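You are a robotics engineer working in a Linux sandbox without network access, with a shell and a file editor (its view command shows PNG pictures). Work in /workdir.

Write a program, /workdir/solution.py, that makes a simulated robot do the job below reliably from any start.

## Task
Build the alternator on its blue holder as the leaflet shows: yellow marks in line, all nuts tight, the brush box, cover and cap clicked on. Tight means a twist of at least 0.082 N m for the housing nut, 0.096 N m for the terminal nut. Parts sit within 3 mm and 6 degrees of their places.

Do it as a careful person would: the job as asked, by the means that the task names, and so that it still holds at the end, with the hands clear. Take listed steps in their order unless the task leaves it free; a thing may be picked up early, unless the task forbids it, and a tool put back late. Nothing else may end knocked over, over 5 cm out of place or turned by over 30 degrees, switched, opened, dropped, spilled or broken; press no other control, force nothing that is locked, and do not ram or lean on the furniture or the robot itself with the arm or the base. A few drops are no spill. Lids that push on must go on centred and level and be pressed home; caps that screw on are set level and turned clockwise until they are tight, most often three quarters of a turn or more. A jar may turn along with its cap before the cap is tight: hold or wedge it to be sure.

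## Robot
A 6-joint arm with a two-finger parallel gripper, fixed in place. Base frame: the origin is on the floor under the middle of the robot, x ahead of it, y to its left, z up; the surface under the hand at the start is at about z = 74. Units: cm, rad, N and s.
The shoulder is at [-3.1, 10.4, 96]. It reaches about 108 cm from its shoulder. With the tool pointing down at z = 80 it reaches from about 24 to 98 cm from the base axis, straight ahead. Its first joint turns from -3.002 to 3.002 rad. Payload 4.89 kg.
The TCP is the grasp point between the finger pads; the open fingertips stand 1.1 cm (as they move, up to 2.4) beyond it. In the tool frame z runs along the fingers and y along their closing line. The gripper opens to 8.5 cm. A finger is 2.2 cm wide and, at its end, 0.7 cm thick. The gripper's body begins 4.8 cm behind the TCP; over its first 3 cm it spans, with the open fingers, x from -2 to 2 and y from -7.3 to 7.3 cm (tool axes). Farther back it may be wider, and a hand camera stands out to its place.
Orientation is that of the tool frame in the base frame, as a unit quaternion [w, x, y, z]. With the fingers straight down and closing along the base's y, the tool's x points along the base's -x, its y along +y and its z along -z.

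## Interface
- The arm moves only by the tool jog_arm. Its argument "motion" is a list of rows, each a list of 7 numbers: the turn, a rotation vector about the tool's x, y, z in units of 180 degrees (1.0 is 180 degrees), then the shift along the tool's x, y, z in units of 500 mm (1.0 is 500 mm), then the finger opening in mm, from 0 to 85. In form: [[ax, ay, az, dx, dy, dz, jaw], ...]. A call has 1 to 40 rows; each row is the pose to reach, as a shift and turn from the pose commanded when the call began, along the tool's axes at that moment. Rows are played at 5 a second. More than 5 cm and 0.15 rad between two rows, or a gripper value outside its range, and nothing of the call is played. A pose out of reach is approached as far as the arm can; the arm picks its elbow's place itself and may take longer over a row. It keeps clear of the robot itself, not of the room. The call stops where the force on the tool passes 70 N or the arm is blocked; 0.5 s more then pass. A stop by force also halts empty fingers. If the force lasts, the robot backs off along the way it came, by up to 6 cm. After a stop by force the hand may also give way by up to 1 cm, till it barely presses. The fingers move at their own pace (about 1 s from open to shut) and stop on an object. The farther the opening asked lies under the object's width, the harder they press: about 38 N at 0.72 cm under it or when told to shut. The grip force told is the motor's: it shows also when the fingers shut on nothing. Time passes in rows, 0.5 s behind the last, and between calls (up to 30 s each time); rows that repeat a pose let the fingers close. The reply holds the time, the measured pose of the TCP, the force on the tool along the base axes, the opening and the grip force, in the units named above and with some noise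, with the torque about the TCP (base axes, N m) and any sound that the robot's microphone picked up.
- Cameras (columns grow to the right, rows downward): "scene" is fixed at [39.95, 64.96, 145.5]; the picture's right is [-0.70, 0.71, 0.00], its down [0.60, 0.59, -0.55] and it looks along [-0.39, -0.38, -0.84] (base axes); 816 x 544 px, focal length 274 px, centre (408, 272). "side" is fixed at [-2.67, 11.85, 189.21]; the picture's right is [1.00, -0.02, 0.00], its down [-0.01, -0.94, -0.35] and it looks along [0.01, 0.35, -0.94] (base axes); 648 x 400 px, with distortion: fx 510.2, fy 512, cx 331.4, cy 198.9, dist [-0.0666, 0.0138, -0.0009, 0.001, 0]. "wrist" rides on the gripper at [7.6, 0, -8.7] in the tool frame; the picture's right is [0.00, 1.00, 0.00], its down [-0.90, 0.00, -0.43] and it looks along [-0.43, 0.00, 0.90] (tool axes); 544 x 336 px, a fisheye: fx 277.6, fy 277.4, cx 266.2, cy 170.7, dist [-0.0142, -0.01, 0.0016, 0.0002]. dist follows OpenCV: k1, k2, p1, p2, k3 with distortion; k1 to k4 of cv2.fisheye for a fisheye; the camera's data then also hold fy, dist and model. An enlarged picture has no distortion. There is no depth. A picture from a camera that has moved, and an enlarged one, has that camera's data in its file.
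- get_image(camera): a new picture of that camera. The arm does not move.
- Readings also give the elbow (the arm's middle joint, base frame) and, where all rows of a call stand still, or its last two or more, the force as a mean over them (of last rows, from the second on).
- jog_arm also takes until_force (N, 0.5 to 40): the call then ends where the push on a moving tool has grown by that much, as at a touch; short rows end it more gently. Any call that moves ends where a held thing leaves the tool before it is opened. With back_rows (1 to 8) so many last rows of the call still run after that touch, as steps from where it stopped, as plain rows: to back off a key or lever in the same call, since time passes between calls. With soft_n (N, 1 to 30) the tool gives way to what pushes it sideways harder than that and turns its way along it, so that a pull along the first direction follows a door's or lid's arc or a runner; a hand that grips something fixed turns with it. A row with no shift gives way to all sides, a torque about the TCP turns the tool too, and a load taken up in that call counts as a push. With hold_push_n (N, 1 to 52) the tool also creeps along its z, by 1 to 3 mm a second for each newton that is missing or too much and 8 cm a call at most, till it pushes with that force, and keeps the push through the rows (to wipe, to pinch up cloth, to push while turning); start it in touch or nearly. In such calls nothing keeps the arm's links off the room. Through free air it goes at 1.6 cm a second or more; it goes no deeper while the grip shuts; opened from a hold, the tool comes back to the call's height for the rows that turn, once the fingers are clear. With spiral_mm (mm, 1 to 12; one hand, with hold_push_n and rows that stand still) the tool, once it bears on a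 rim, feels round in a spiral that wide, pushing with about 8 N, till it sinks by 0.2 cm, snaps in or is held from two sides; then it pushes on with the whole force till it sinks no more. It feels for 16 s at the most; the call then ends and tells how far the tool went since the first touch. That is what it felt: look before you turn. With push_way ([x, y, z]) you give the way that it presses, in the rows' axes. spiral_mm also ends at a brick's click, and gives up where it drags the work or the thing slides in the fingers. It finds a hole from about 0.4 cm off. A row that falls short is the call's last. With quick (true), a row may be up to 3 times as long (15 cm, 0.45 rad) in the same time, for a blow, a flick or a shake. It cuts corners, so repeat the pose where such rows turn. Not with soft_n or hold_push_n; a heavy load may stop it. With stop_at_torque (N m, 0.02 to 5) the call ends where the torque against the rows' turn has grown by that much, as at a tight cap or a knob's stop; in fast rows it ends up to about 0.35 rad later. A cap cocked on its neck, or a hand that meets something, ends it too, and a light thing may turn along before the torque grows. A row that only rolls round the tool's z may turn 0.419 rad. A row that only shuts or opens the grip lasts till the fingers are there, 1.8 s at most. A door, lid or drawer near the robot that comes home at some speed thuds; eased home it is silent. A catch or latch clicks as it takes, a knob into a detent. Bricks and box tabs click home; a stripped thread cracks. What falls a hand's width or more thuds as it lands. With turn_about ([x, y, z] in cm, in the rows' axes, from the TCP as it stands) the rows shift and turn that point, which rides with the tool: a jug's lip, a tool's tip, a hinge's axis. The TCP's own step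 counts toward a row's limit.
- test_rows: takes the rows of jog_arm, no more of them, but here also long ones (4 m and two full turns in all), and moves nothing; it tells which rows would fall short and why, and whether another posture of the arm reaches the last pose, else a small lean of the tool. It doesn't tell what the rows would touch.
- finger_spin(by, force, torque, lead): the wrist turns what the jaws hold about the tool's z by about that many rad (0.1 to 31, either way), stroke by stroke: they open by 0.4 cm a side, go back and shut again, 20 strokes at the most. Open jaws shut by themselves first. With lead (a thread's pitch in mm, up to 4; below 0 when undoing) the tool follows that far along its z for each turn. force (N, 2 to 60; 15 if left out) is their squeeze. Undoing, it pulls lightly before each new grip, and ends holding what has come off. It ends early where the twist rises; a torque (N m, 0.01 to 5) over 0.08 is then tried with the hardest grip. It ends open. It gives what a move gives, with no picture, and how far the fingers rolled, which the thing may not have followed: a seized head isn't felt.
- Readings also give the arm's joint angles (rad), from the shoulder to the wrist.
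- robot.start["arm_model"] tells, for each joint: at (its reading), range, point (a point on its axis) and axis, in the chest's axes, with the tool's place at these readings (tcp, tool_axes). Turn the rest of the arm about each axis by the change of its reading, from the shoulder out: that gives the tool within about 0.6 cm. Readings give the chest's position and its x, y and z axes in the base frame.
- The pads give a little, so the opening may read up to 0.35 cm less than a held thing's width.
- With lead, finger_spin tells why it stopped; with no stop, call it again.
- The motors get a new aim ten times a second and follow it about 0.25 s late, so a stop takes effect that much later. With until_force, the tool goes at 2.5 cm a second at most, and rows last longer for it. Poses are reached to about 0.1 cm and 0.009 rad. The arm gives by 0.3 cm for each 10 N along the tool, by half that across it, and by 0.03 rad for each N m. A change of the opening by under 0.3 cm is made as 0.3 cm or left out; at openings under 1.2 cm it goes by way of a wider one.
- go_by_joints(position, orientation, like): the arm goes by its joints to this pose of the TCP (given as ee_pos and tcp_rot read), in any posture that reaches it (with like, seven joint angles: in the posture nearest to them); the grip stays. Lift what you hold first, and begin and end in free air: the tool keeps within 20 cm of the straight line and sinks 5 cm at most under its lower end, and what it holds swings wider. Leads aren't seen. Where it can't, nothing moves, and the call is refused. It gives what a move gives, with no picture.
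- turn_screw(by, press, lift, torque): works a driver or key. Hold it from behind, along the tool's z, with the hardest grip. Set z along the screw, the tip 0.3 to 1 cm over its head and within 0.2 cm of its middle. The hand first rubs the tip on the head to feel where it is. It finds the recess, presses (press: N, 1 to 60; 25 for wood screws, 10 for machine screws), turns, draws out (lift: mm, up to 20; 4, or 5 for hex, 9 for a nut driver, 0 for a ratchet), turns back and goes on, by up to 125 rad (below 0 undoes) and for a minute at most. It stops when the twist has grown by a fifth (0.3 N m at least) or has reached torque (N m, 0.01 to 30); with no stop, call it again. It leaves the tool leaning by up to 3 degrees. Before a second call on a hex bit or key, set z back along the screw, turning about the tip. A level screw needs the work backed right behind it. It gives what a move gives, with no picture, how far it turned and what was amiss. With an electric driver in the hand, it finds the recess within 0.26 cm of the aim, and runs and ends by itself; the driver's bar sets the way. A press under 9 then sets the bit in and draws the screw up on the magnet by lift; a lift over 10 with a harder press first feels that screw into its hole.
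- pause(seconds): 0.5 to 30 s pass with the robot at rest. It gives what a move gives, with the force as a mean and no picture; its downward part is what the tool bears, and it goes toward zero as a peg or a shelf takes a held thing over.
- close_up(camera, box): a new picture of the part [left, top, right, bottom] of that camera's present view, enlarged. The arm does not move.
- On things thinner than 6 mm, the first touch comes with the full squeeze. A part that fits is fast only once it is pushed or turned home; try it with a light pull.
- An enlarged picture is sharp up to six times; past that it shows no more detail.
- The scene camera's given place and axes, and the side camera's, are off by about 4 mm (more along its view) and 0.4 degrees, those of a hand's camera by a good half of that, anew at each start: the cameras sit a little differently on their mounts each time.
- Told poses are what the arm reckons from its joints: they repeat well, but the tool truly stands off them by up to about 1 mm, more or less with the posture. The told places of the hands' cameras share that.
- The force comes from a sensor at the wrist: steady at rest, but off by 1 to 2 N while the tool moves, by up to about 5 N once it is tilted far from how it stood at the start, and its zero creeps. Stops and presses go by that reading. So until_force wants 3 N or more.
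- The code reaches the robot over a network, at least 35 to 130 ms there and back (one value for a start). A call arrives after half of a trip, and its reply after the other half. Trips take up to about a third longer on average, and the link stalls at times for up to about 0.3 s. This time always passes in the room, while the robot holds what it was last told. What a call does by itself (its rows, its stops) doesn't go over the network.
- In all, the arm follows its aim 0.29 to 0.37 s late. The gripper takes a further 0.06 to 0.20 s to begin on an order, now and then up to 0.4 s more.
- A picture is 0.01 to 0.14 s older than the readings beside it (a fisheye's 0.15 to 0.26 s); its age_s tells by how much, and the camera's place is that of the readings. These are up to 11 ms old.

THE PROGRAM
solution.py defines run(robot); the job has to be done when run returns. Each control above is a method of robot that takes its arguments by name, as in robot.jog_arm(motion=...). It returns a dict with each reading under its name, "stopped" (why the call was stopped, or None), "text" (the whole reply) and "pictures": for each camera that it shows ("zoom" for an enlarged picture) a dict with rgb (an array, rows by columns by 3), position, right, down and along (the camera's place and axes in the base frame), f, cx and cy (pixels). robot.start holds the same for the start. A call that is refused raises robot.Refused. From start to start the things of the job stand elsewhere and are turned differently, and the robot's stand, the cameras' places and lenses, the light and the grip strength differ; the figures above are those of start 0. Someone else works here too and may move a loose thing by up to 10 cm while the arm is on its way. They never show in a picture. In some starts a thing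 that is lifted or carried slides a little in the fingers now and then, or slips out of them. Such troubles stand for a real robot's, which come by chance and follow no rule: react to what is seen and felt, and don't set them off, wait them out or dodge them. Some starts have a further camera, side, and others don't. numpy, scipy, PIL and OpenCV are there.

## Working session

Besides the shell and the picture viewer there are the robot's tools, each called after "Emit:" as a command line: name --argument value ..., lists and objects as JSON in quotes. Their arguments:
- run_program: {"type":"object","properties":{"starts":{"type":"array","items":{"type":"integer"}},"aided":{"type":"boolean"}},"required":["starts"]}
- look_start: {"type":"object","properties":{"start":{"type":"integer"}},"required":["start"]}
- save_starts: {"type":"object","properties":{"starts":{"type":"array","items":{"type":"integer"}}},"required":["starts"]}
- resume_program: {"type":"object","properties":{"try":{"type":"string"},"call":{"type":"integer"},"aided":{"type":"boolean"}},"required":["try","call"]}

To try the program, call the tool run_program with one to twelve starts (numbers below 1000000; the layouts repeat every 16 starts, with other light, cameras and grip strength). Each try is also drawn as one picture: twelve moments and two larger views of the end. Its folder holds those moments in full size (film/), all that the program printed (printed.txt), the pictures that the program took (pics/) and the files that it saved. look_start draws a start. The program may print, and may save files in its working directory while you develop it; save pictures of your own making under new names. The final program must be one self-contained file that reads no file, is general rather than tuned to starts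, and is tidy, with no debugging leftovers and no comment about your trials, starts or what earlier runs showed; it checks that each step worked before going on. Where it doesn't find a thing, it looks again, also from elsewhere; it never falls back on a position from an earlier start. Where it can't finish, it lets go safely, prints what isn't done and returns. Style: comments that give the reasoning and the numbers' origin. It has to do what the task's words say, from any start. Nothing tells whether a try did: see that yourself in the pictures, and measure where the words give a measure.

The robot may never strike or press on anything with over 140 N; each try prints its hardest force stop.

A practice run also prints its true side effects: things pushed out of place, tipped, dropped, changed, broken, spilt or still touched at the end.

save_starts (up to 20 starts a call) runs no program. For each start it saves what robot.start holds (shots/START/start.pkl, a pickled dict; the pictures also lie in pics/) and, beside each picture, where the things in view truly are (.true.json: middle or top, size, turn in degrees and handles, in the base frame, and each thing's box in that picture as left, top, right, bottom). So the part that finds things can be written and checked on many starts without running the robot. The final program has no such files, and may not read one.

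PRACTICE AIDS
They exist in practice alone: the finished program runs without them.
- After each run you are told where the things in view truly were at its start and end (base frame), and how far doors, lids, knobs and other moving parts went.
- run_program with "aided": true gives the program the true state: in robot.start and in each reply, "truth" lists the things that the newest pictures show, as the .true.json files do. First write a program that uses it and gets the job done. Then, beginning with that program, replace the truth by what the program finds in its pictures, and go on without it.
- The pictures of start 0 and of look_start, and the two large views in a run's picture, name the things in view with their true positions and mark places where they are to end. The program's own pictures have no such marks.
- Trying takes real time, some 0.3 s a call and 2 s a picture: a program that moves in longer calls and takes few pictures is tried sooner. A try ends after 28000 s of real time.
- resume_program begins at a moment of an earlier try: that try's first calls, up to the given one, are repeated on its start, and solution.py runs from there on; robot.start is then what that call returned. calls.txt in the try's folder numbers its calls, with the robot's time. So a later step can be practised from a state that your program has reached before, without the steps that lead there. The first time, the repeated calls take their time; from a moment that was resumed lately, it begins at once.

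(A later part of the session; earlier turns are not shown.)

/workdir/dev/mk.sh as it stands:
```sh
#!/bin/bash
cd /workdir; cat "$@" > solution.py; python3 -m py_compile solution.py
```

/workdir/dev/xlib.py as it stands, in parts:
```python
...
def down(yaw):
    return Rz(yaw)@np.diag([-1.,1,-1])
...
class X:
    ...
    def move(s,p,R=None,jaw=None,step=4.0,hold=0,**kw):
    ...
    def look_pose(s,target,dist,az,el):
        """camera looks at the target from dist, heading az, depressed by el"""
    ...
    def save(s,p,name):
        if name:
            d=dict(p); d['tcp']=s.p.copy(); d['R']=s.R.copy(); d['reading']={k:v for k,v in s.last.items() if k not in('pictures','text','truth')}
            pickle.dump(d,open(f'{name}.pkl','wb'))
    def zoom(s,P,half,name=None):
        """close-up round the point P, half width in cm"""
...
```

View /workdir/tmp/leaf.png

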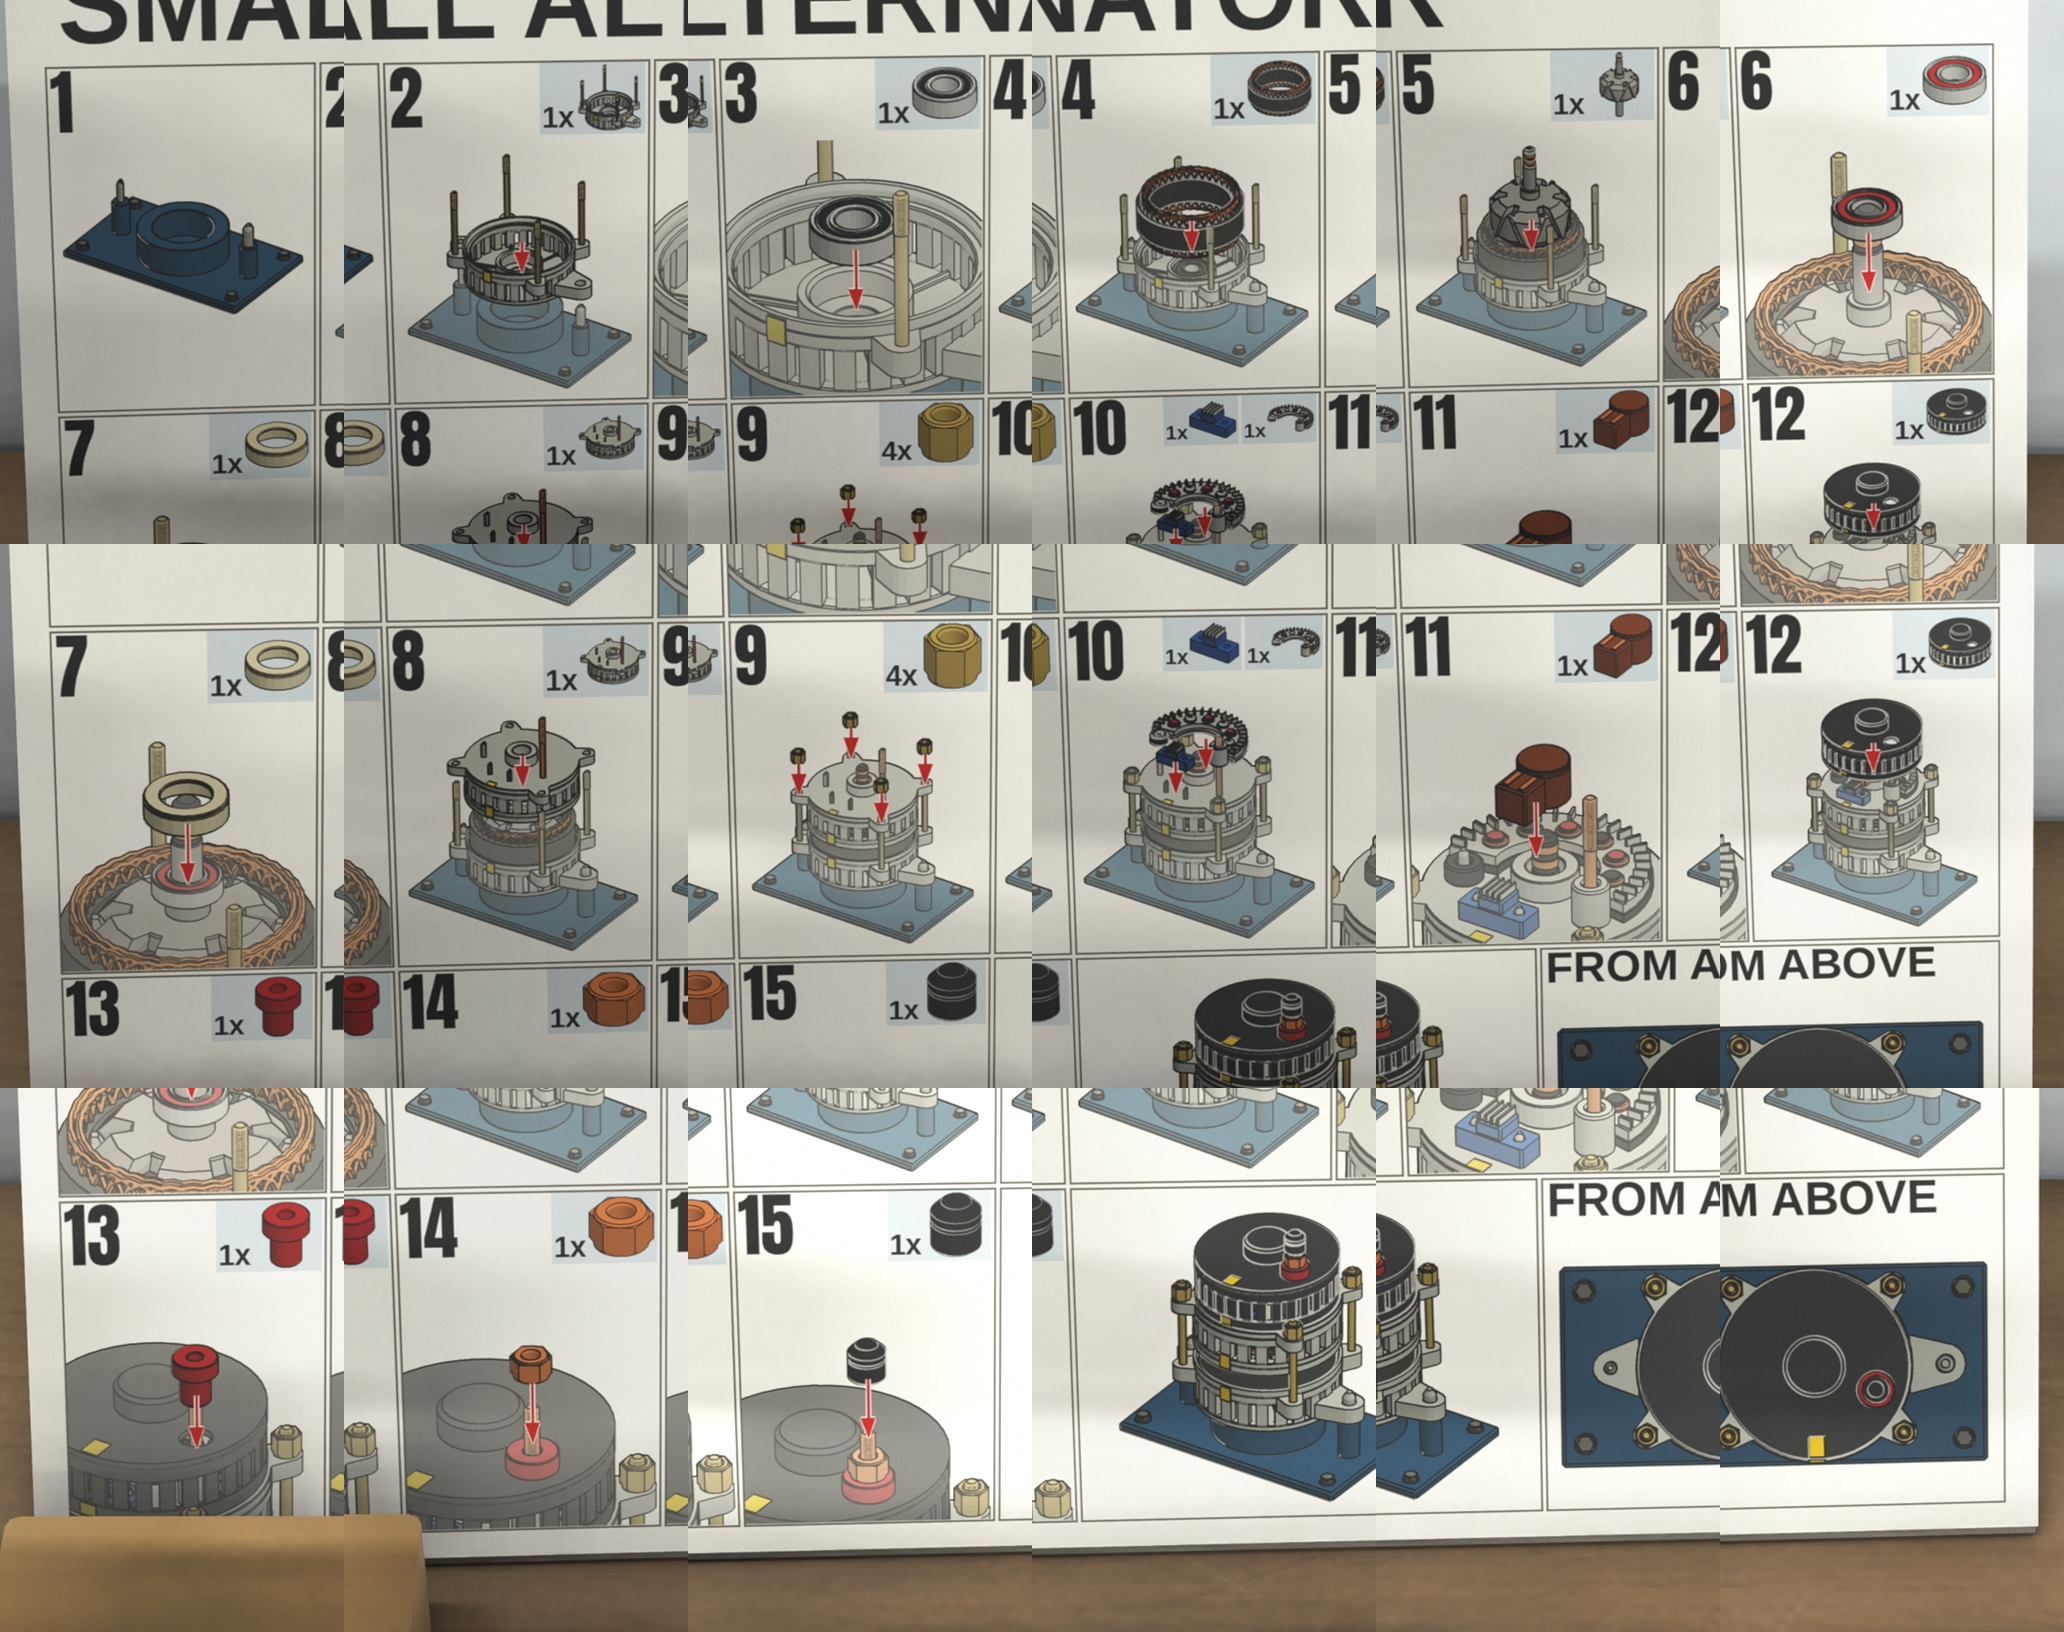

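```bash
cd /workdir
python3 - <<'EOF'
import json,numpy as np
c=json.load(open('/workdir/runs/003_start0/pics/007_zoom.json'))
R=np.array([c['right'],c['down'],c['along']]).T
def bp(u,v,z):
    d=R@np.array([(u-c['cx'])/c['f'],(v-c['cy'])/c['f'],1]); p=np.array(c['position']); return p+d*(z-p[2])/d[2]
for n,u,v,z in [('tnut',408,130,74.8),('cap',507,264,75),('nut 15.8 50.9',369,159,75),('nut 25.9 47.2',479,195,75),('holder',229,97,77)]: print(n,bp(u,v,z).round(1))
EOF
cat > dev/e1.py <<'EOF'
def run(robot):
    x=X(robot)
    T={'sb':([33.8,35.9,74.4],3.3),'cap':([28.2,40.3,74.6],3.3),'nut':([25.9,47.2,74.5],3.3),'rect':([28.1,54.9,75],5.5),'brush':([37.9,61.5,75],3.3),
       'cover':([32.4,83.1,76.5],7),'tnut':([19.4,53.6,74.5],3.3),'bush':([12.7,58.7,75.2],3.3),'reg':([15.6,44.1,75],3.3),'lb':([8.3,68.2,74.5],3.3),
       'holder':([2.9,56.2,76],11),'de':([1.6,38.5,78],9.5),'sleeve':([-11.9,36.3,74.5],3.3),'stator':([-17.7,52.4,76.2],6.5),'rotor':([-31,52.9,80.9],7.5),'sr':([-37.2,73.3,78],7.5)}
    for name,(P,half) in T.items():
        P=np.array(P,float); a0=math.atan2(P[1],P[0])
        x.move([P[0],min(P[1],68),100],down(a0))
        far=P[1]>70
        d=20 if half<4 else 27
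        views=[(a0,90,d+6),(a0,64.5,d),(a0+1.57,64.5,d),(a0,64.5,0),(a0-1.57,64.5,d)]
        if not far: views+=[(a0-2.8,64.5,d),(a0-1.4,64.5,0)]
        views+=[(a0+0.7,33,30),(a0-0.7,33,30)]
        if name=='cover': views=[(a0,90,d+6),(a0,64.5,d),(a0-0.9,64.5,d),(a0+0.7,33,30),(a0-0.7,33,30)]
        for k,(az,el,dd) in enumerate(views):
            p,R=x.look_pose(P,dd or d+3,az,math.radians(el))
            x.move(p,R,hold=2)
            if dd: x.zoom(P,half,f'{name}_{k}')
        x.move([x.p[0],x.p[1],100],down(a0))
EOF
dev/mk.sh dev/xlib.py dev/e1.py
```

```text
tnut [20.2 53.8 74.8]
cap [28.3 40.4 75. ]
nut 15.8 50.9 [16.2 50.8 75. ]
nut 25.9 47.2 [26.4 47.1 75. ]
holder [ 2.9 56.6 77. ]
```

Emit:
run_program --starts '[0]' --aided true

```text
start 0: the program ran to its end; ended at 349 s after 279 calls; force stops 0; side effects: none; picture: runs/007_start0/film.png
truly, at the start (base frame, cm): drive end housing middle [1.6, 38.5, 78.9], turned 67.0 degrees; large bearing middle [8.3, 68.2, 74.5], turned 77.0 degrees; wound stator middle [-17.7, 52.4, 76.2], turned 0.0 degrees; small rotor middle [-31.0, 52.9, 80.9], turned -44.0 degrees; small bearing middle [33.8, 35.9, 74.4], turned 52.0 degrees; bearing sleeve middle [-11.9, 36.3, 74.5], turned 49.0 degrees; slip ring housing middle [-37.2, 73.3, 79.0], turned -137.0 degrees; small rectifier middle [28.1, 54.9, 75.0], turned -149.0 degrees; blue regulator middle [15.6, 44.1, 75.0], turned 48.0 degrees; terminal bush middle [12.7, 58.7, 75.2], turned -32.0 degrees; housing nut middle [17.0, 33.1, 74.5], turned 56.0 degrees; housing nut middle [15.8, 50.9, 74.5], turned 43.0 degrees; housing nut middle [35.4, 74.1, 74.5], turned -45.0 degrees; housing nut middle [25.9, 47.2, 74.5], turned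 -178.0 degrees; brush box middle [37.9, 61.5, 75.0], turned -144.0 degrees; end cover middle [32.4, 83.1, 76.3], turned 171.0 degrees
truly, at the end (base frame, cm): drive end housing middle [1.6, 38.5, 78.9], turned 67.0 degrees; large bearing middle [8.3, 68.2, 74.5], turned 77.0 degrees; wound stator middle [-17.7, 52.4, 76.2], turned 0.0 degrees; small rotor middle [-31.0, 52.9, 80.9], turned -44.0 degrees; small bearing middle [33.8, 35.9, 74.4], turned 52.0 degrees; bearing sleeve middle [-11.9, 36.3, 74.5], turned 49.0 degrees; slip ring housing middle [-37.2, 73.3, 79.0], turned -137.0 degrees; small rectifier middle [28.1, 54.9, 75.0], turned -149.0 degrees; blue regulator middle [15.6, 44.1, 75.0], turned 48.0 degrees; terminal bush middle [12.7, 58.7, 75.2], turned -32.0 degrees; housing nut middle [17.0, 33.1, 74.5], turned 56.0 degrees; housing nut middle [15.8, 50.9, 74.5], turned 43.0 degrees; housing nut middle [35.4, 74.1, 74.5], turned -45.0 degrees; housing nut middle [25.9, 47.2, 74.5], turned -178.0 degrees; brush box middle [37.9, 61.5, 75.0], turned -144.0 degrees; end cover middle [32.4, 83.1, 76.3], turned 171.0 degrees
```

```bash
cd /workdir; cat > dev/sheet.py <<'EOF'
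import pickle,sys,glob,numpy as np,cv2
from PIL import Image
def sheet(files,out,cols=4,size=400,flip=False):
    ims=[]
    for f in files:
        im=pickle.load(open(f,'rb'))['rgb'] if f.endswith('.pkl') else np.array(Image.open(f).convert('RGB'))
        if flip: im=im[::-1,::-1]
        h=int(im.shape[0]*size/im.shape[1])
        im=cv2.resize(im,(size,h),interpolation=cv2.INTER_AREA)
        cv2.putText(im,f.split('/')[-1].rsplit('.',1)[0],(3,14),0,0.45,(255,255,0),1)
        ims.append(im)
    H=max(i.shape[0] for i in ims)
    ims=[np.pad(i,((0,H-i.shape[0]),(0,0),(0,0))) for i in ims]
    while len(ims)%cols: ims.append(np.zeros_like(ims[0]))
    Image.fromarray(np.vstack([np.hstack(ims[i:i+cols]) for i in range(0,len(ims),cols)])).save(out)
if __name__=='__main__':
    a=sys.argv[1:]
    sheet(a[3:],'tmp/s.png',int(a[0]),int(a[1]),a[2]=='f')
EOF
R=runs/007_start0; python3 dev/sheet.py 3 544 f $R/holder_{0,1,7}.pkl $R/de_{0,1,7}.pkl; python3 -c "
import pickle
d=pickle.load(open('$R/de_1.pkl','rb')); print({k:v for k,v in d.items() if k!='rgb'})"
```

```text
{'position': array([18.53, 21.87, 97.45]), 'right': array([-0.9994, -0.0052,  0.0349]), 'down': array([0.0217, 0.6918, 0.7218]), 'along': array([-0.0278,  0.722 , -0.6913]), 'f': 539.1, 'cx': -133.1, 'cy': 347.8, 'age_s': 0.154, 'tcp': array([18.25, 32.02, 92.02]), 'R': array([[-0.00442928, -0.99946985, -0.03225535],
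       [-0.93597143, -0.00721209,  0.35200208],
       [-0.35204809,  0.03174921, -0.93544328]]), 'reading': {'stopped': None, 'time': 300.1, 'ee_pos': [18.25, 32.02, 92.02], 'tcp_rot': [-0.115, 0.696, -0.695, -0.138], 'ft_force': [0.1, -0.4, -0.3], 'wrist_torque': [0.07, 0.01, 0.04], 'grip_width': 8.53, 'finger_force': 0.2, 'joint angles': [0.541, -0.49, 0.0, 2.609, 2.281, 1.246, -1.004], 'elbow': [-11.5, -9.71, 133.51], 'out of reach, approached as far as the arm can': "row 1 (row 1: the arm would meet the robot's body; short by 3.4 cm and 0.07 rad)", "joints allow a turn about the tool's z of": [4.014, -1.92], 'chest position': [0.01, -0.01, 96.0], 'chest axes': [[1.0, 0.0, 0.0], [0.0, 1.0, 0.0], [0.0, 0.0, 1.0]]}}
```

View /workdir/tmp/s.png

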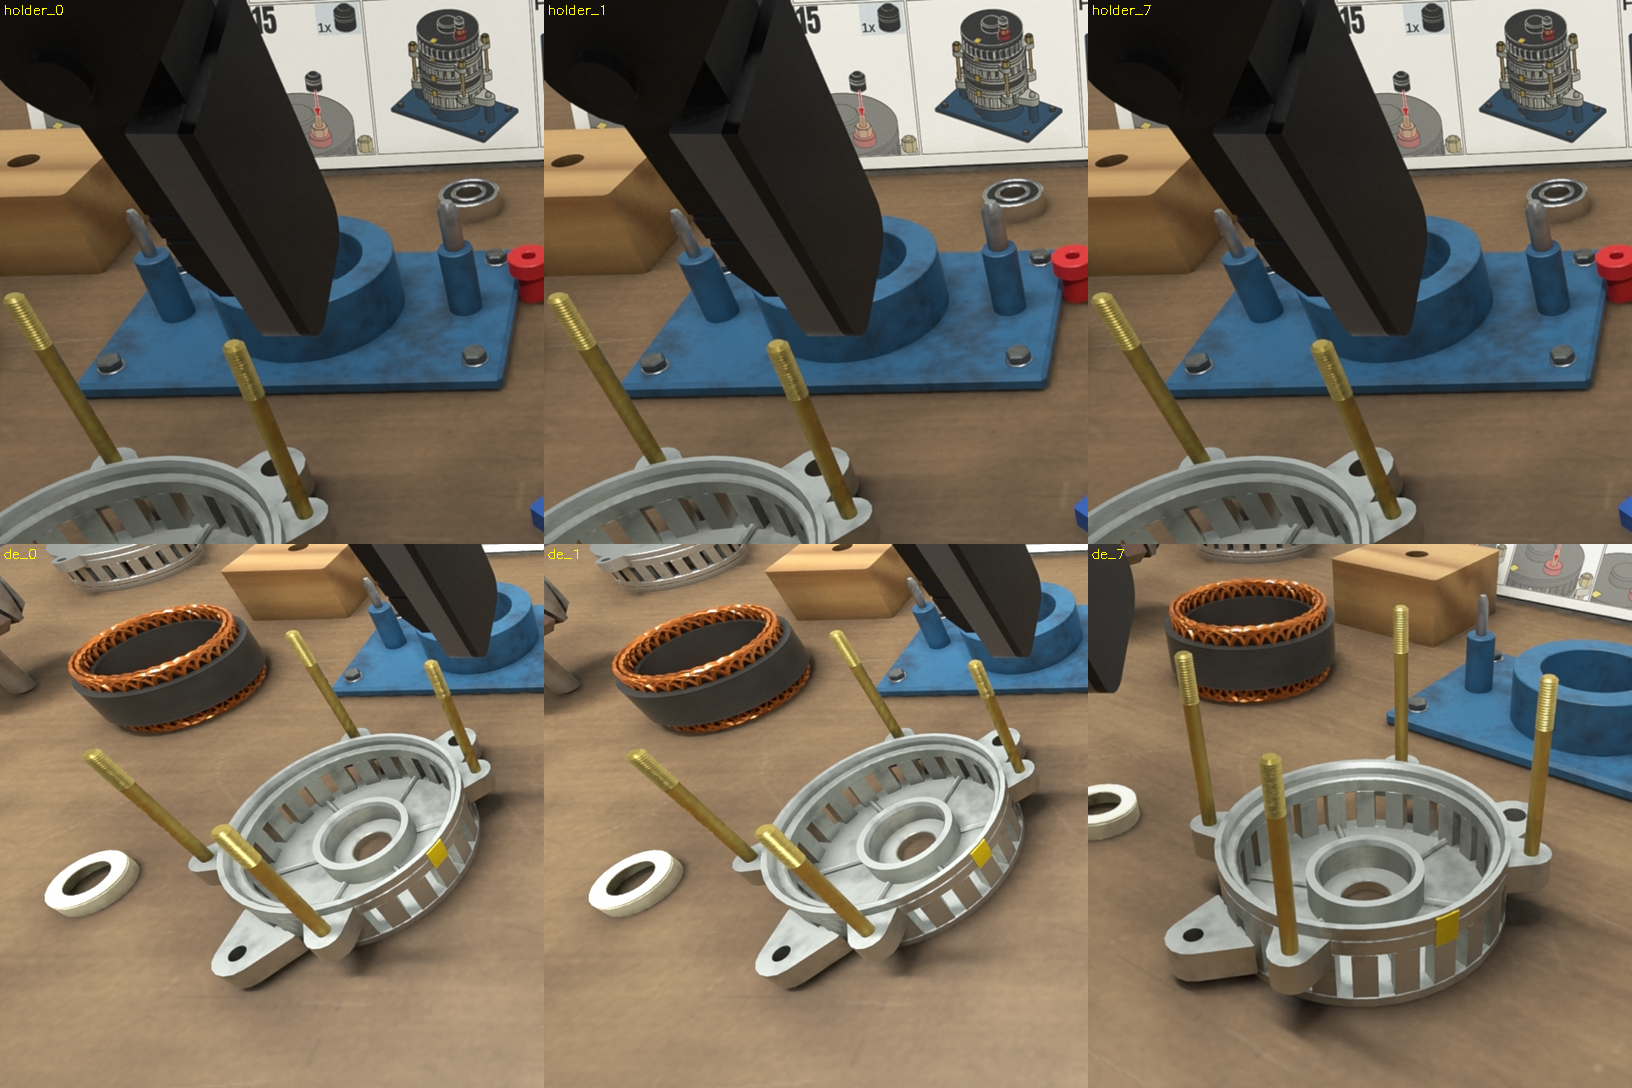

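```bash
cd /workdir; python3 - <<'EOF'
import pickle,glob
L=[]
for f in glob.glob('runs/007_start0/*.pkl'):
    d=pickle.load(open(f,'rb')); r=d['reading']
    L.append((r['time'],f.split('/')[-1],r['ee_pos'],r['joint angles'],[v for k,v in r.items() if 'reach' in k]))
for l in sorted(L):
    if l[4] : print(l[0],l[1],l[2],l[3],l[4][0][:70])
EOF
```

```text
29.4 sb_8.pkl [31.11, 23.65, 87.34] [-0.096, -0.398, 0.0, 2.772, 2.475, 1.026, -1.377] row 2 (row 2: the arm would meet the robot's body; short by 0.6 cm and
60.3 cap_8.pkl [27.01, 27.99, 87.48] [0.105, -0.377, 0.0, 2.772, 2.538, 1.04, -1.286] row 2 (row 2: the arm would meet the robot's body; short by 0.3 cm and
166.0 cover_0.pkl [32.96, 77.23, 99.05] [1.077, 1.192, 0.0, 0.037, 1.005, 1.595, -0.115] row 3 (row 3: joint 3 at its end (1 is at the shoulder); short by 1.6 
275.4 reg_8.pkl [18.28, 31.69, 87.94] [0.333, -0.461, 0.0, 2.773, 2.41, 1.028, -1.379] row 2 (row 2: the arm would meet the robot's body; short by 0.8 cm and
278.5 lb_0.pkl [18.25, 31.74, 92.12] [0.532, -0.506, 0.0, 2.613, 2.269, 1.246, -1.004] row 1 (row 1: the arm would meet the robot's body; short by 3.7 cm and
279.5 lb_1.pkl [18.25, 31.74, 92.12] [0.532, -0.506, 0.0, 2.613, 2.269, 1.246, -1.004] row 1 (row 1: the arm would meet the robot's body; short by 3.8 cm and
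280.4 lb_2.pkl [18.25, 31.75, 92.12] [0.532, -0.506, 0.0, 2.613, 2.269, 1.246, -1.004] row 1 (row 1: the arm would meet the robot's body; short by 3.2 cm and
282.3 lb_4.pkl [18.25, 31.74, 92.12] [0.532, -0.506, 0.0, 2.613, 2.269, 1.246, -1.004] row 1 (row 1: the arm would meet the robot's body; short by 2.8 cm and
283.3 lb_5.pkl [18.25, 31.74, 92.12] [0.532, -0.506, 0.0, 2.613, 2.269, 1.246, -1.004] row 1 (row 1: the arm would meet the robot's body; short by 1.7 cm and
285.1 lb_7.pkl [18.25, 32.03, 92.02] [0.543, -0.49, 0.0, 2.609, 2.283, 1.246, -1.002] row 1 (row 1: the arm would meet the robot's body; short by 3.3 cm and
286.1 lb_8.pkl [18.25, 32.02, 92.02] [0.541, -0.49, 0.0, 2.609, 2.281, 1.246, -1.004] row 1 (row 1: the arm would meet the robot's body; short by 3.7 cm and
288.8 holder_0.pkl [18.25, 32.02, 92.02] [0.541, -0.49, 0.0, 2.609, 2.281, 1.246, -1.004] row 1 (row 1: the arm would meet the robot's body; short by 4.0 cm and
289.8 holder_1.pkl [18.25, 32.02, 92.02] [0.541, -0.49, 0.0, 2.609, 2.281, 1.246, -1.004] row 1 (row 1: the arm would meet the robot's body; short by 3.6 cm and
290.8 holder_2.pkl [18.25, 32.02, 92.02] [0.541, -0.49, 0.0, 2.609, 2.281, 1.246, -1.004] row 1 (row 1: the arm would meet the robot's body; short by 2.2 cm and
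292.6 holder_4.pkl [18.25, 32.02, 92.02] [0.541, -0.49, 0.0, 2.609, 2.281, 1.246, -1.004] row 1 (row 1: the arm would meet the robot's body; short by 2.4 cm and
293.6 holder_5.pkl [18.25, 32.02, 92.02] [0.541, -0.49, 0.0, 2.609, 2.281, 1.246, -1.004] row 1 (row 1: the arm would meet the robot's body; short by 1.5 cm and
295.4 holder_7.pkl [18.25, 32.02, 92.02] [0.541, -0.49, 0.0, 2.609, 2.281, 1.246, -1.004] row 1 (row 1: the arm would meet the robot's body; short by 2.5 cm and
296.4 holder_8.pkl [18.25, 32.02, 92.02] [0.541, -0.49, 0.0, 2.609, 2.281, 1.246, -1.004] row 1 (row 1: the arm would meet the robot's body; short by 3.6 cm and
299.1 de_0.pkl [18.25, 32.02, 92.02] [0.541, -0.49, 0.0, 2.609, 2.281, 1.246, -1.004] row 1 (row 1: the arm would meet the robot's body; short by 2.9 cm and
300.1 de_1.pkl [18.25, 32.02, 92.02] [0.541, -0.49, 0.0, 2.609, 2.281, 1.246, -1.004] row 1 (row 1: the arm would meet the robot's body; short by 3.4 cm and
301.1 de_2.pkl [18.25, 32.02, 92.02] [0.541, -0.49, 0.0, 2.609, 2.281, 1.246, -1.004] row 1 (row 1: the arm would meet the robot's body; short by 1.1 cm and
302.9 de_4.pkl [18.25, 32.02, 92.02] [0.541, -0.49, 0.0, 2.609, 2.281, 1.246, -1.004] row 1 (row 1: the arm would meet the robot's body; short by 1.7 cm and
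303.9 de_5.pkl [18.25, 32.02, 92.02] [0.541, -0.49, 0.0, 2.609, 2.281, 1.246, -1.004] row 1 (row 1: the arm would meet the robot's body; short by 0.9 cm and
306.8 de_7.pkl [10.86, 27.73, 91.01] [0.284, -0.815, 0.0, 2.684, 1.686, 1.059, -1.936] row 6 (row 6: the arm would meet the robot's body; short by 0.8 cm and
307.8 de_8.pkl [10.88, 27.73, 91.01] [0.286, -0.813, 0.0, 2.684, 1.686, 1.059, -1.934] row 1 (row 1: the arm would meet the robot's body; short by 1.7 cm and
310.9 sleeve_0.pkl [10.88, 27.73, 93.98] [0.499, -0.806, 0.0, 2.604, 1.799, 1.206, -1.452] row 1 (row 1: the arm would meet the robot's body; short by 3.8 cm and
311.8 sleeve_1.pkl [10.88, 27.73, 93.98] [0.499, -0.806, 0.0, 2.604, 1.799, 1.206, -1.452] row 1 (row 1: the arm would meet the robot's body; short by 3.7 cm and
312.8 sleeve_2.pkl [10.88, 27.73, 93.98] [0.499, -0.806, 0.0, 2.604, 1.799, 1.206, -1.452] row 1 (row 1: the arm would meet the robot's body; short by 2.1 cm and
314.7 sleeve_4.pkl [10.88, 27.73, 93.98] [0.499, -0.806, 0.0, 2.604, 1.799, 1.206, -1.452] row 1 (row 1: the arm would meet the robot's body; short by 2.1 cm and
315.6 sleeve_5.pkl [10.81, 27.8, 93.98] [0.504, -0.806, 0.0, 2.606, 1.805, 1.206, -1.436] row 1 (row 1: the arm would meet the robot's body; short by 1.1 cm and
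317.5 sleeve_7.pkl [10.68, 27.79, 93.89] [0.508, -0.806, 0.0, 2.608, 1.806, 1.206, -1.442] row 1 (row 1: the arm would meet the robot's body; short by 2.0 cm and
318.7 sleeve_8.pkl [6.62, 27.13, 92.95] [0.579, -0.995, 0.0, 2.688, 1.789, 1.192, -1.241] row 2 (row 2: the arm would meet the robot's body; short by 3.0 cm and
321.4 stator_0.pkl [6.63, 27.14, 92.95] [0.579, -0.993, 0.0, 2.688, 1.789, 1.192, -1.241] row 1 (row 1: the arm would meet the robot's body; short by 3.8 cm and
322.4 stator_1.pkl [6.63, 27.14, 92.95] [0.579, -0.993, 0.0, 2.688, 1.789, 1.192, -1.241] row 1 (row 1: the arm would meet the robot's body; short by 3.9 cm and
323.4 stator_2.pkl [6.63, 27.14, 92.95] [0.579, -0.993, 0.0, 2.688, 1.789, 1.192, -1.241] row 1 (row 1: the arm would meet the robot's body; short by 2.6 cm and
325.2 stator_4.pkl [6.63, 27.14, 92.95] [0.579, -0.993, 0.0, 2.688, 1.789, 1.192, -1.241] row 1 (row 1: the arm would meet the robot's body; short by 3.1 cm and
326.2 stator_5.pkl [6.63, 27.14, 92.95] [0.579, -0.993, 0.0, 2.688, 1.789, 1.192, -1.241] row 1 (row 1: the arm would meet the robot's body; short by 1.8 cm and
328.0 stator_7.pkl [6.63, 27.14, 92.95] [0.579, -0.993, 0.0, 2.688, 1.789, 1.192, -1.241] row 1 (row 1: the arm would meet the robot's body; short by 3.7 cm and
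329.1 stator_8.pkl [6.63, 27.14, 92.95] [0.579, -0.993, 0.0, 2.688, 1.789, 1.192, -1.241] row 1 (row 1: the arm would meet the robot's body; short by 3.6 cm and
331.8 rotor_0.pkl [6.63, 27.14, 92.95] [0.579, -0.993, 0.0, 2.688, 1.789, 1.192, -1.241] row 1 (row 1: the arm would meet the robot's body; short by 3.8 cm and
332.8 rotor_1.pkl [6.63, 27.14, 92.95] [0.579, -0.993, 0.0, 2.688, 1.789, 1.192, -1.241] row 1 (row 1: the arm would meet the robot's body; short by 3.8 cm and
333.8 rotor_2.pkl [6.63, 27.14, 92.95] [0.579, -0.993, 0.0, 2.688, 1.789, 1.192, -1.241] row 1 (row 1: the arm would meet the robot's body; short by 2.9 cm and
335.6 rotor_4.pkl [6.63, 27.14, 92.95] [0.579, -0.993, 0.0, 2.688, 1.789, 1.192, -1.241] row 1 (row 1: the arm would meet the robot's body; short by 4.0 cm and
336.6 rotor_5.pkl [6.63, 27.14, 92.95] [0.579, -0.993, 0.0, 2.688, 1.789, 1.192, -1.241] row 1 (row 1: the arm would meet the robot's body; short by 2.5 cm and
338.4 rotor_7.pkl [6.63, 27.14, 92.95] [0.579, -0.993, 0.0, 2.688, 1.789, 1.192, -1.241] row 1 (row 1: the arm would meet the robot's body; short by 3.6 cm and
339.4 rotor_8.pkl [6.63, 27.14, 92.95] [0.579, -0.993, 0.0, 2.688, 1.789, 1.192, -1.241] row 1 (row 1: the arm would meet the robot's body; short by 3.8 cm and
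342.1 sr_0.pkl [6.63, 27.14, 92.95] [0.579, -0.993, 0.0, 2.688, 1.789, 1.192, -1.241] row 1 (row 1: the arm would meet the robot's body; short by 3.9 cm and
343.1 sr_1.pkl [6.63, 27.14, 92.95] [0.579, -0.993, 0.0, 2.688, 1.789, 1.192, -1.241] row 1 (row 1: the arm would meet the robot's body; short by 4.0 cm and
344.1 sr_2.pkl [6.63, 27.14, 92.95] [0.579, -0.993, 0.0, 2.688, 1.789, 1.192, -1.241] row 1 (row 1: the arm would meet the robot's body; short by 3.9 cm and
345.9 sr_4.pkl [6.63, 27.14, 92.95] [0.579, -0.993, 0.0, 2.688, 1.789, 1.192, -1.241] row 1 (row 1: the arm would meet the robot's body; short by 3.8 cm and
346.9 sr_5.pkl [6.63, 27.14, 92.95] [0.579, -0.993, 0.0, 2.688, 1.789, 1.192, -1.241] row 1 (row 1: the arm would meet the robot's body; short by 3.9 cm and
347.9 sr_6.pkl [6.63, 27.14, 92.95] [0.579, -0.993, 0.0, 2.688, 1.789, 1.192, -1.241] row 1 (row 1: the arm would meet the robot's body; short by 3.8 cm and
```

```bash
cd /workdir
cat > dev/truth.py <<'EOF'
import json,glob,numpy as np
def truth(s):
    out={}
    L=[]
    for f in sorted(glob.glob(f'/workdir/shots/{s}/pics/*.true.json')):
        for t in json.load(open(f))['things']:
            key=(t['name'],tuple(t['centre']))
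            if key not in out: out[key]=t
    return list(out.values())
EOF
python3 - <<'EOF'
import sys; sys.path.insert(0,'dev')
from truth import *
import collections
D=collections.defaultdict(list)
for s in range(16):
    T=truth(s)
    r=[(np.hypot(t['centre'][0]-6,t['centre'][1]),np.degrees(np.arctan2(t['centre'][1],t['centre'][0]-6)),t['name']) for t in T]
    print(s,len(T),'rmin %.1f %s'%(min(r)[0],min(r)[2]),'| rmax %.1f %s'%(max(r)[0],max(r)[2]),'| ang %.0f %.0f'%(min(a[1] for a in r),max(a[1] for a in r)), set(t['foot_top_z'][0] for t in T), set(t['tilt'] for t in T))
    for t in T: D[t['name']].append(tuple(t['size']))
for k,v in D.items(): print(k,len(v),set(v))
EOF
```

```text
0 16 rmin 34.9 housing nut | rmax 87.2 end cover | ang 52 125 {74.0} {0}
1 16 rmin 40.2 housing nut | rmax 85.9 housing nut | ang 13 93 {74.0} {0}
2 16 rmin 30.4 small rotor | rmax 83.5 end cover | ang -58 38 {74.0} {0}
3 16 rmin 35.7 drive end housing | rmax 82.2 end cover | ang -51 49 {74.0, 74.3} {0}
4 16 rmin 41.9 blue regulator | rmax 90.8 slip ring housing | ang 16 88 {74.0} {0}
5 16 rmin 45.9 brush box | rmax 93.3 slip ring housing | ang 24 81 {74.0} {0}
6 16 rmin 43.1 housing nut | rmax 94.0 slip ring housing | ang 14 85 {74.0} {0}
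7 16 rmin 48.1 housing nut | rmax 94.7 end cover | ang 1 72 {74.0} {0}
8 16 rmin 39.6 drive end housing | rmax 89.4 end cover | ang -57 33 {74.0} {0}
9 16 rmin 27.5 housing nut | rmax 83.1 slip ring housing | ang -35 52 {74.0} {0}
10 16 rmin 42.9 blue regulator | rmax 84.6 terminal bush | ang 2 91 {74.0} {0}
11 16 rmin 32.9 bearing sleeve | rmax 84.9 end cover | ang -49 39 {74.0} {0}
12 16 rmin 45.3 drive end housing | rmax 88.3 end cover | ang 1 69 {74.0} {0}
13 16 rmin 46.8 blue regulator | rmax 97.3 small bearing | ang 17 94 {74.0} {0}
14 16 rmin 43.6 drive end housing | rmax 100.4 end cover | ang -1 64 {74.0} {0}
15 16 rmin 38.9 small rectifier | rmax 96.8 brush box | ang -1 80 {74.0} {0}
drive end housing 16 {(16.1, 10.8, 9.9)}
large bearing 16 {(3.5, 3.5, 1.1)}
wound stator 16 {(10.0, 10.0, 4.5)}
small rotor 16 {(7.5, 7.5, 13.8)}
small bearing 16 {(2.8, 2.8, 0.8)}
bearing sleeve 16 {(3.3, 3.3, 0.9)}
slip ring housing 16 {(11.2, 10.8, 10.0)}
small rectifier 16 {(9.3, 6.9, 2.0)}
blue regulator 16 {(3.3, 1.4, 2.0)}
terminal bush 16 {(2.1, 2.1, 2.4)}
housing nut 64 {(1.2, 1.4, 1.1)}
brush box 16 {(2.3, 3.7, 2.0)}
end cover 16 {(10.4, 10.4, 4.7)}
```

```bash
cd /workdir; R=runs/007_start0; python3 dev/sheet.py 4 400 f $R/rect_{0,1,7,8}.pkl $R/brush_{0,1,7,8}.pkl $R/reg_{0,2,7,8}.pkl $R/cover_{0,1,3,4}.pkl
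```

```text
(no output)
```

View /workdir/tmp/s.png

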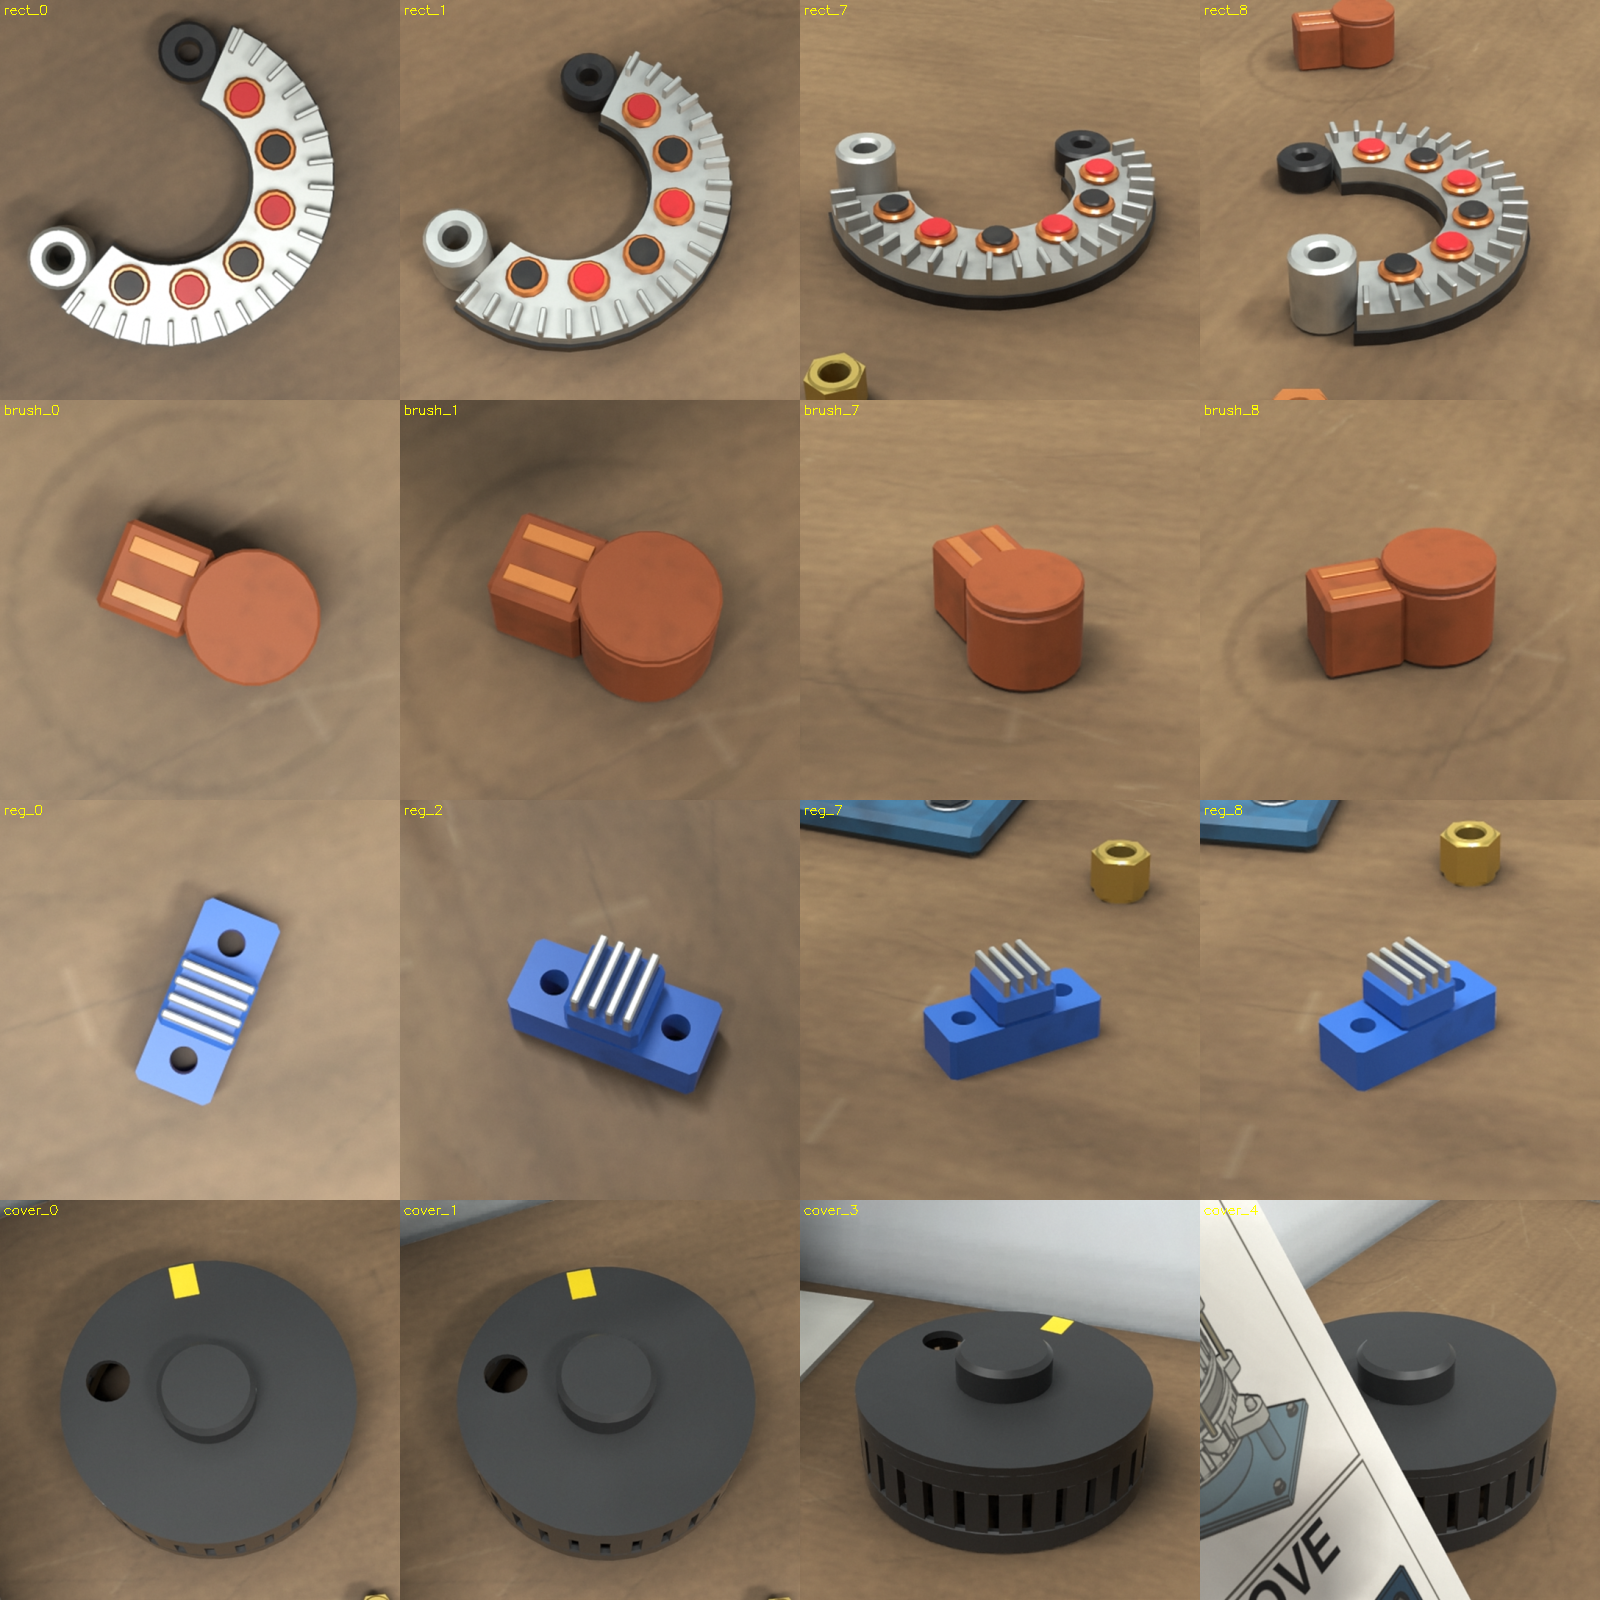

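```bash
cd /workdir; cat > dev/e1.py <<'EOF'
def run(robot):
    x=X(robot)
    T={'lb':([8.3,68.2,74.5],3.3),'holder':([2.9,56.2,76],11),'de':([1.6,38.5,78],9.5),'sleeve':([-11.9,36.3,74.5],3.3),'stator':([-17.7,52.4,76.2],6.5),'rotor':([-31,52.9,80.9],7.5),'sr':([-37.2,73.3,78],7.5)}
    for name,(P,half) in T.items():
        P=np.array(P,float); a0=math.atan2(P[1],P[0]-6)
        x.move([P[0],min(max(P[1],45),68),100],down(a0))
        d=20 if half<4 else 29
        views=[(a0,90,d+6),(a0,64.5,d),(a0+1.57,64.5,d),(a0,64.5,0),(a0-1.57,64.5,d),(a0-2.8,64.5,d),(a0-1.4,64.5,0)]
        if name=='lb': views+=[(a0-0.3,33,28),(a0+0.3,33,28)]
        elif name=='sr': views=views[:5]+[(a0-0.4,35,30),(a0+0.3,35,30)]
        elif name in('de','sleeve'): views+=[(a0-1.8,35,32),(a0,64.5,0),(a0+1.8,35,32),(a0+1,64.5,0)]
        else: views+=[(a0-1.1,35,32),(a0,64.5,0),(a0+1.1,35,32)]
        for k,(az,el,dd) in enumerate(views):
            p,R=x.look_pose(P,dd or d+5,az,math.radians(el))
            r=x.move(p,R,hold=2)
            if any('reach' in k for k in r): print(name,k,[v for k,v in r.items() if 'reach' in k])
            if dd: x.zoom(P,half,f'{name}_{k}')
            if dd and name=='holder' and k in(1,7,9):
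                x.zoom(P+[7.2,0,2],3.3,f'pinA_{k}');x.zoom(P+[-7.2,0,2],3.3,f'pinB_{k}')
            if dd and name=='rotor' and k in(1,7,9):
                x.zoom(P+[0,0,4.5],3.3,f'rtop_{k}')
        x.move([x.p[0],x.p[1],100],down(a0))
EOF
dev/mk.sh dev/xlib.py dev/e1.py
```

```text
(no output)
```

Emit:
run_program --starts '[0]' --aided true

```text
start 0: the program ran to its end; ended at 221 s after 139 calls; force stops 0; side effects: none; picture: runs/008_start0/film.png
truly, at the start (base frame, cm): drive end housing middle [1.6, 38.5, 78.9], turned 67.0 degrees; large bearing middle [8.3, 68.2, 74.5], turned 77.0 degrees; wound stator middle [-17.7, 52.4, 76.2], turned 0.0 degrees; small rotor middle [-31.0, 52.9, 80.9], turned -44.0 degrees; small bearing middle [33.8, 35.9, 74.4], turned 52.0 degrees; bearing sleeve middle [-11.9, 36.3, 74.5], turned 49.0 degrees; slip ring housing middle [-37.2, 73.3, 79.0], turned -137.0 degrees; small rectifier middle [28.1, 54.9, 75.0], turned -149.0 degrees; blue regulator middle [15.6, 44.1, 75.0], turned 48.0 degrees; terminal bush middle [12.7, 58.7, 75.2], turned -32.0 degrees; housing nut middle [17.0, 33.1, 74.5], turned 56.0 degrees; housing nut middle [15.8, 50.9, 74.5], turned 43.0 degrees; housing nut middle [35.4, 74.1, 74.5], turned -45.0 degrees; housing nut middle [25.9, 47.2, 74.5], turned -178.0 degrees; brush box middle [37.9, 61.5, 75.0], turned -144.0 degrees; end cover middle [32.4, 83.1, 76.3], turned 171.0 degrees
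truly, at the end (base frame, cm): drive end housing middle [1.6, 38.5, 78.9], turned 67.0 degrees; large bearing middle [8.3, 68.2, 74.5], turned 77.0 degrees; wound stator middle [-17.7, 52.4, 76.2], turned 0.0 degrees; small rotor middle [-31.0, 52.9, 80.9], turned -44.0 degrees; small bearing middle [33.8, 35.9, 74.4], turned 52.0 degrees; bearing sleeve middle [-11.9, 36.3, 74.5], turned 49.0 degrees; slip ring housing middle [-37.2, 73.3, 79.0], turned -137.0 degrees; small rectifier middle [28.1, 54.9, 75.0], turned -149.0 degrees; blue regulator middle [15.6, 44.1, 75.0], turned 48.0 degrees; terminal bush middle [12.7, 58.7, 75.2], turned -32.0 degrees; housing nut middle [17.0, 33.1, 74.5], turned 56.0 degrees; housing nut middle [15.8, 50.9, 74.5], turned 43.0 degrees; housing nut middle [35.4, 74.1, 74.5], turned -45.0 degrees; housing nut middle [25.9, 47.2, 74.5], turned -178.0 degrees; brush box middle [37.9, 61.5, 75.0], turned -144.0 degrees; end cover middle [32.4, 83.1, 76.3], turned 171.0 degrees
de 1 ["row 4 (row 4: the arm would meet the robot's body; short by 2.5 cm and 0.105 rad)"]
de 3 ["row 5 (row 5: the arm would meet the robot's body; short by 0.7 cm and 0.105 rad)"]
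de 4 ["row 2 (row 2: the arm would meet the robot's body; short by 0.3 cm and 0.087 rad)"]
de 5 ['row 15 (row 15: joint 6 at its end (1 is at the shoulder); short by 0.2 cm and 0.087 rad)']
de 6 ['row 1 (row 1: joint 6 at its end (1 is at the shoulder); short by 0.4 cm and 0.122 rad)']
de 7 ['row 1 (row 1: joint 6 at its end (1 is at the shoulder); short by 0.8 cm and 0.122 rad)']
de 8 ["row 8 (row 8: the arm would meet the robot's body; short by 0.2 cm and 0.052 rad)"]
de 10 ["row 7 (row 7: the arm would meet the robot's body; short by 1.0 cm and 0.07 rad)"]
sleeve 7 ["row 4 (row 4: the arm would meet the robot's body; short by 1.4 cm and 0.07 rad)"]
sleeve 8 ["row 10 (row 10: the arm would meet the robot's body; short by 1.2 cm and 0.157 rad)"]
stator 7 ["row 5 (row 5: the arm would meet the robot's body; short by 1.0 cm and 0.052 rad)"]
rotor 7 ["row 3 (row 3: the arm would meet the robot's body; short by 2.2 cm and 0.105 rad)"]
sr 0 ['row 2 (row 2: the arm is stretched; short by 1.5 cm and 0.07 rad)']
```

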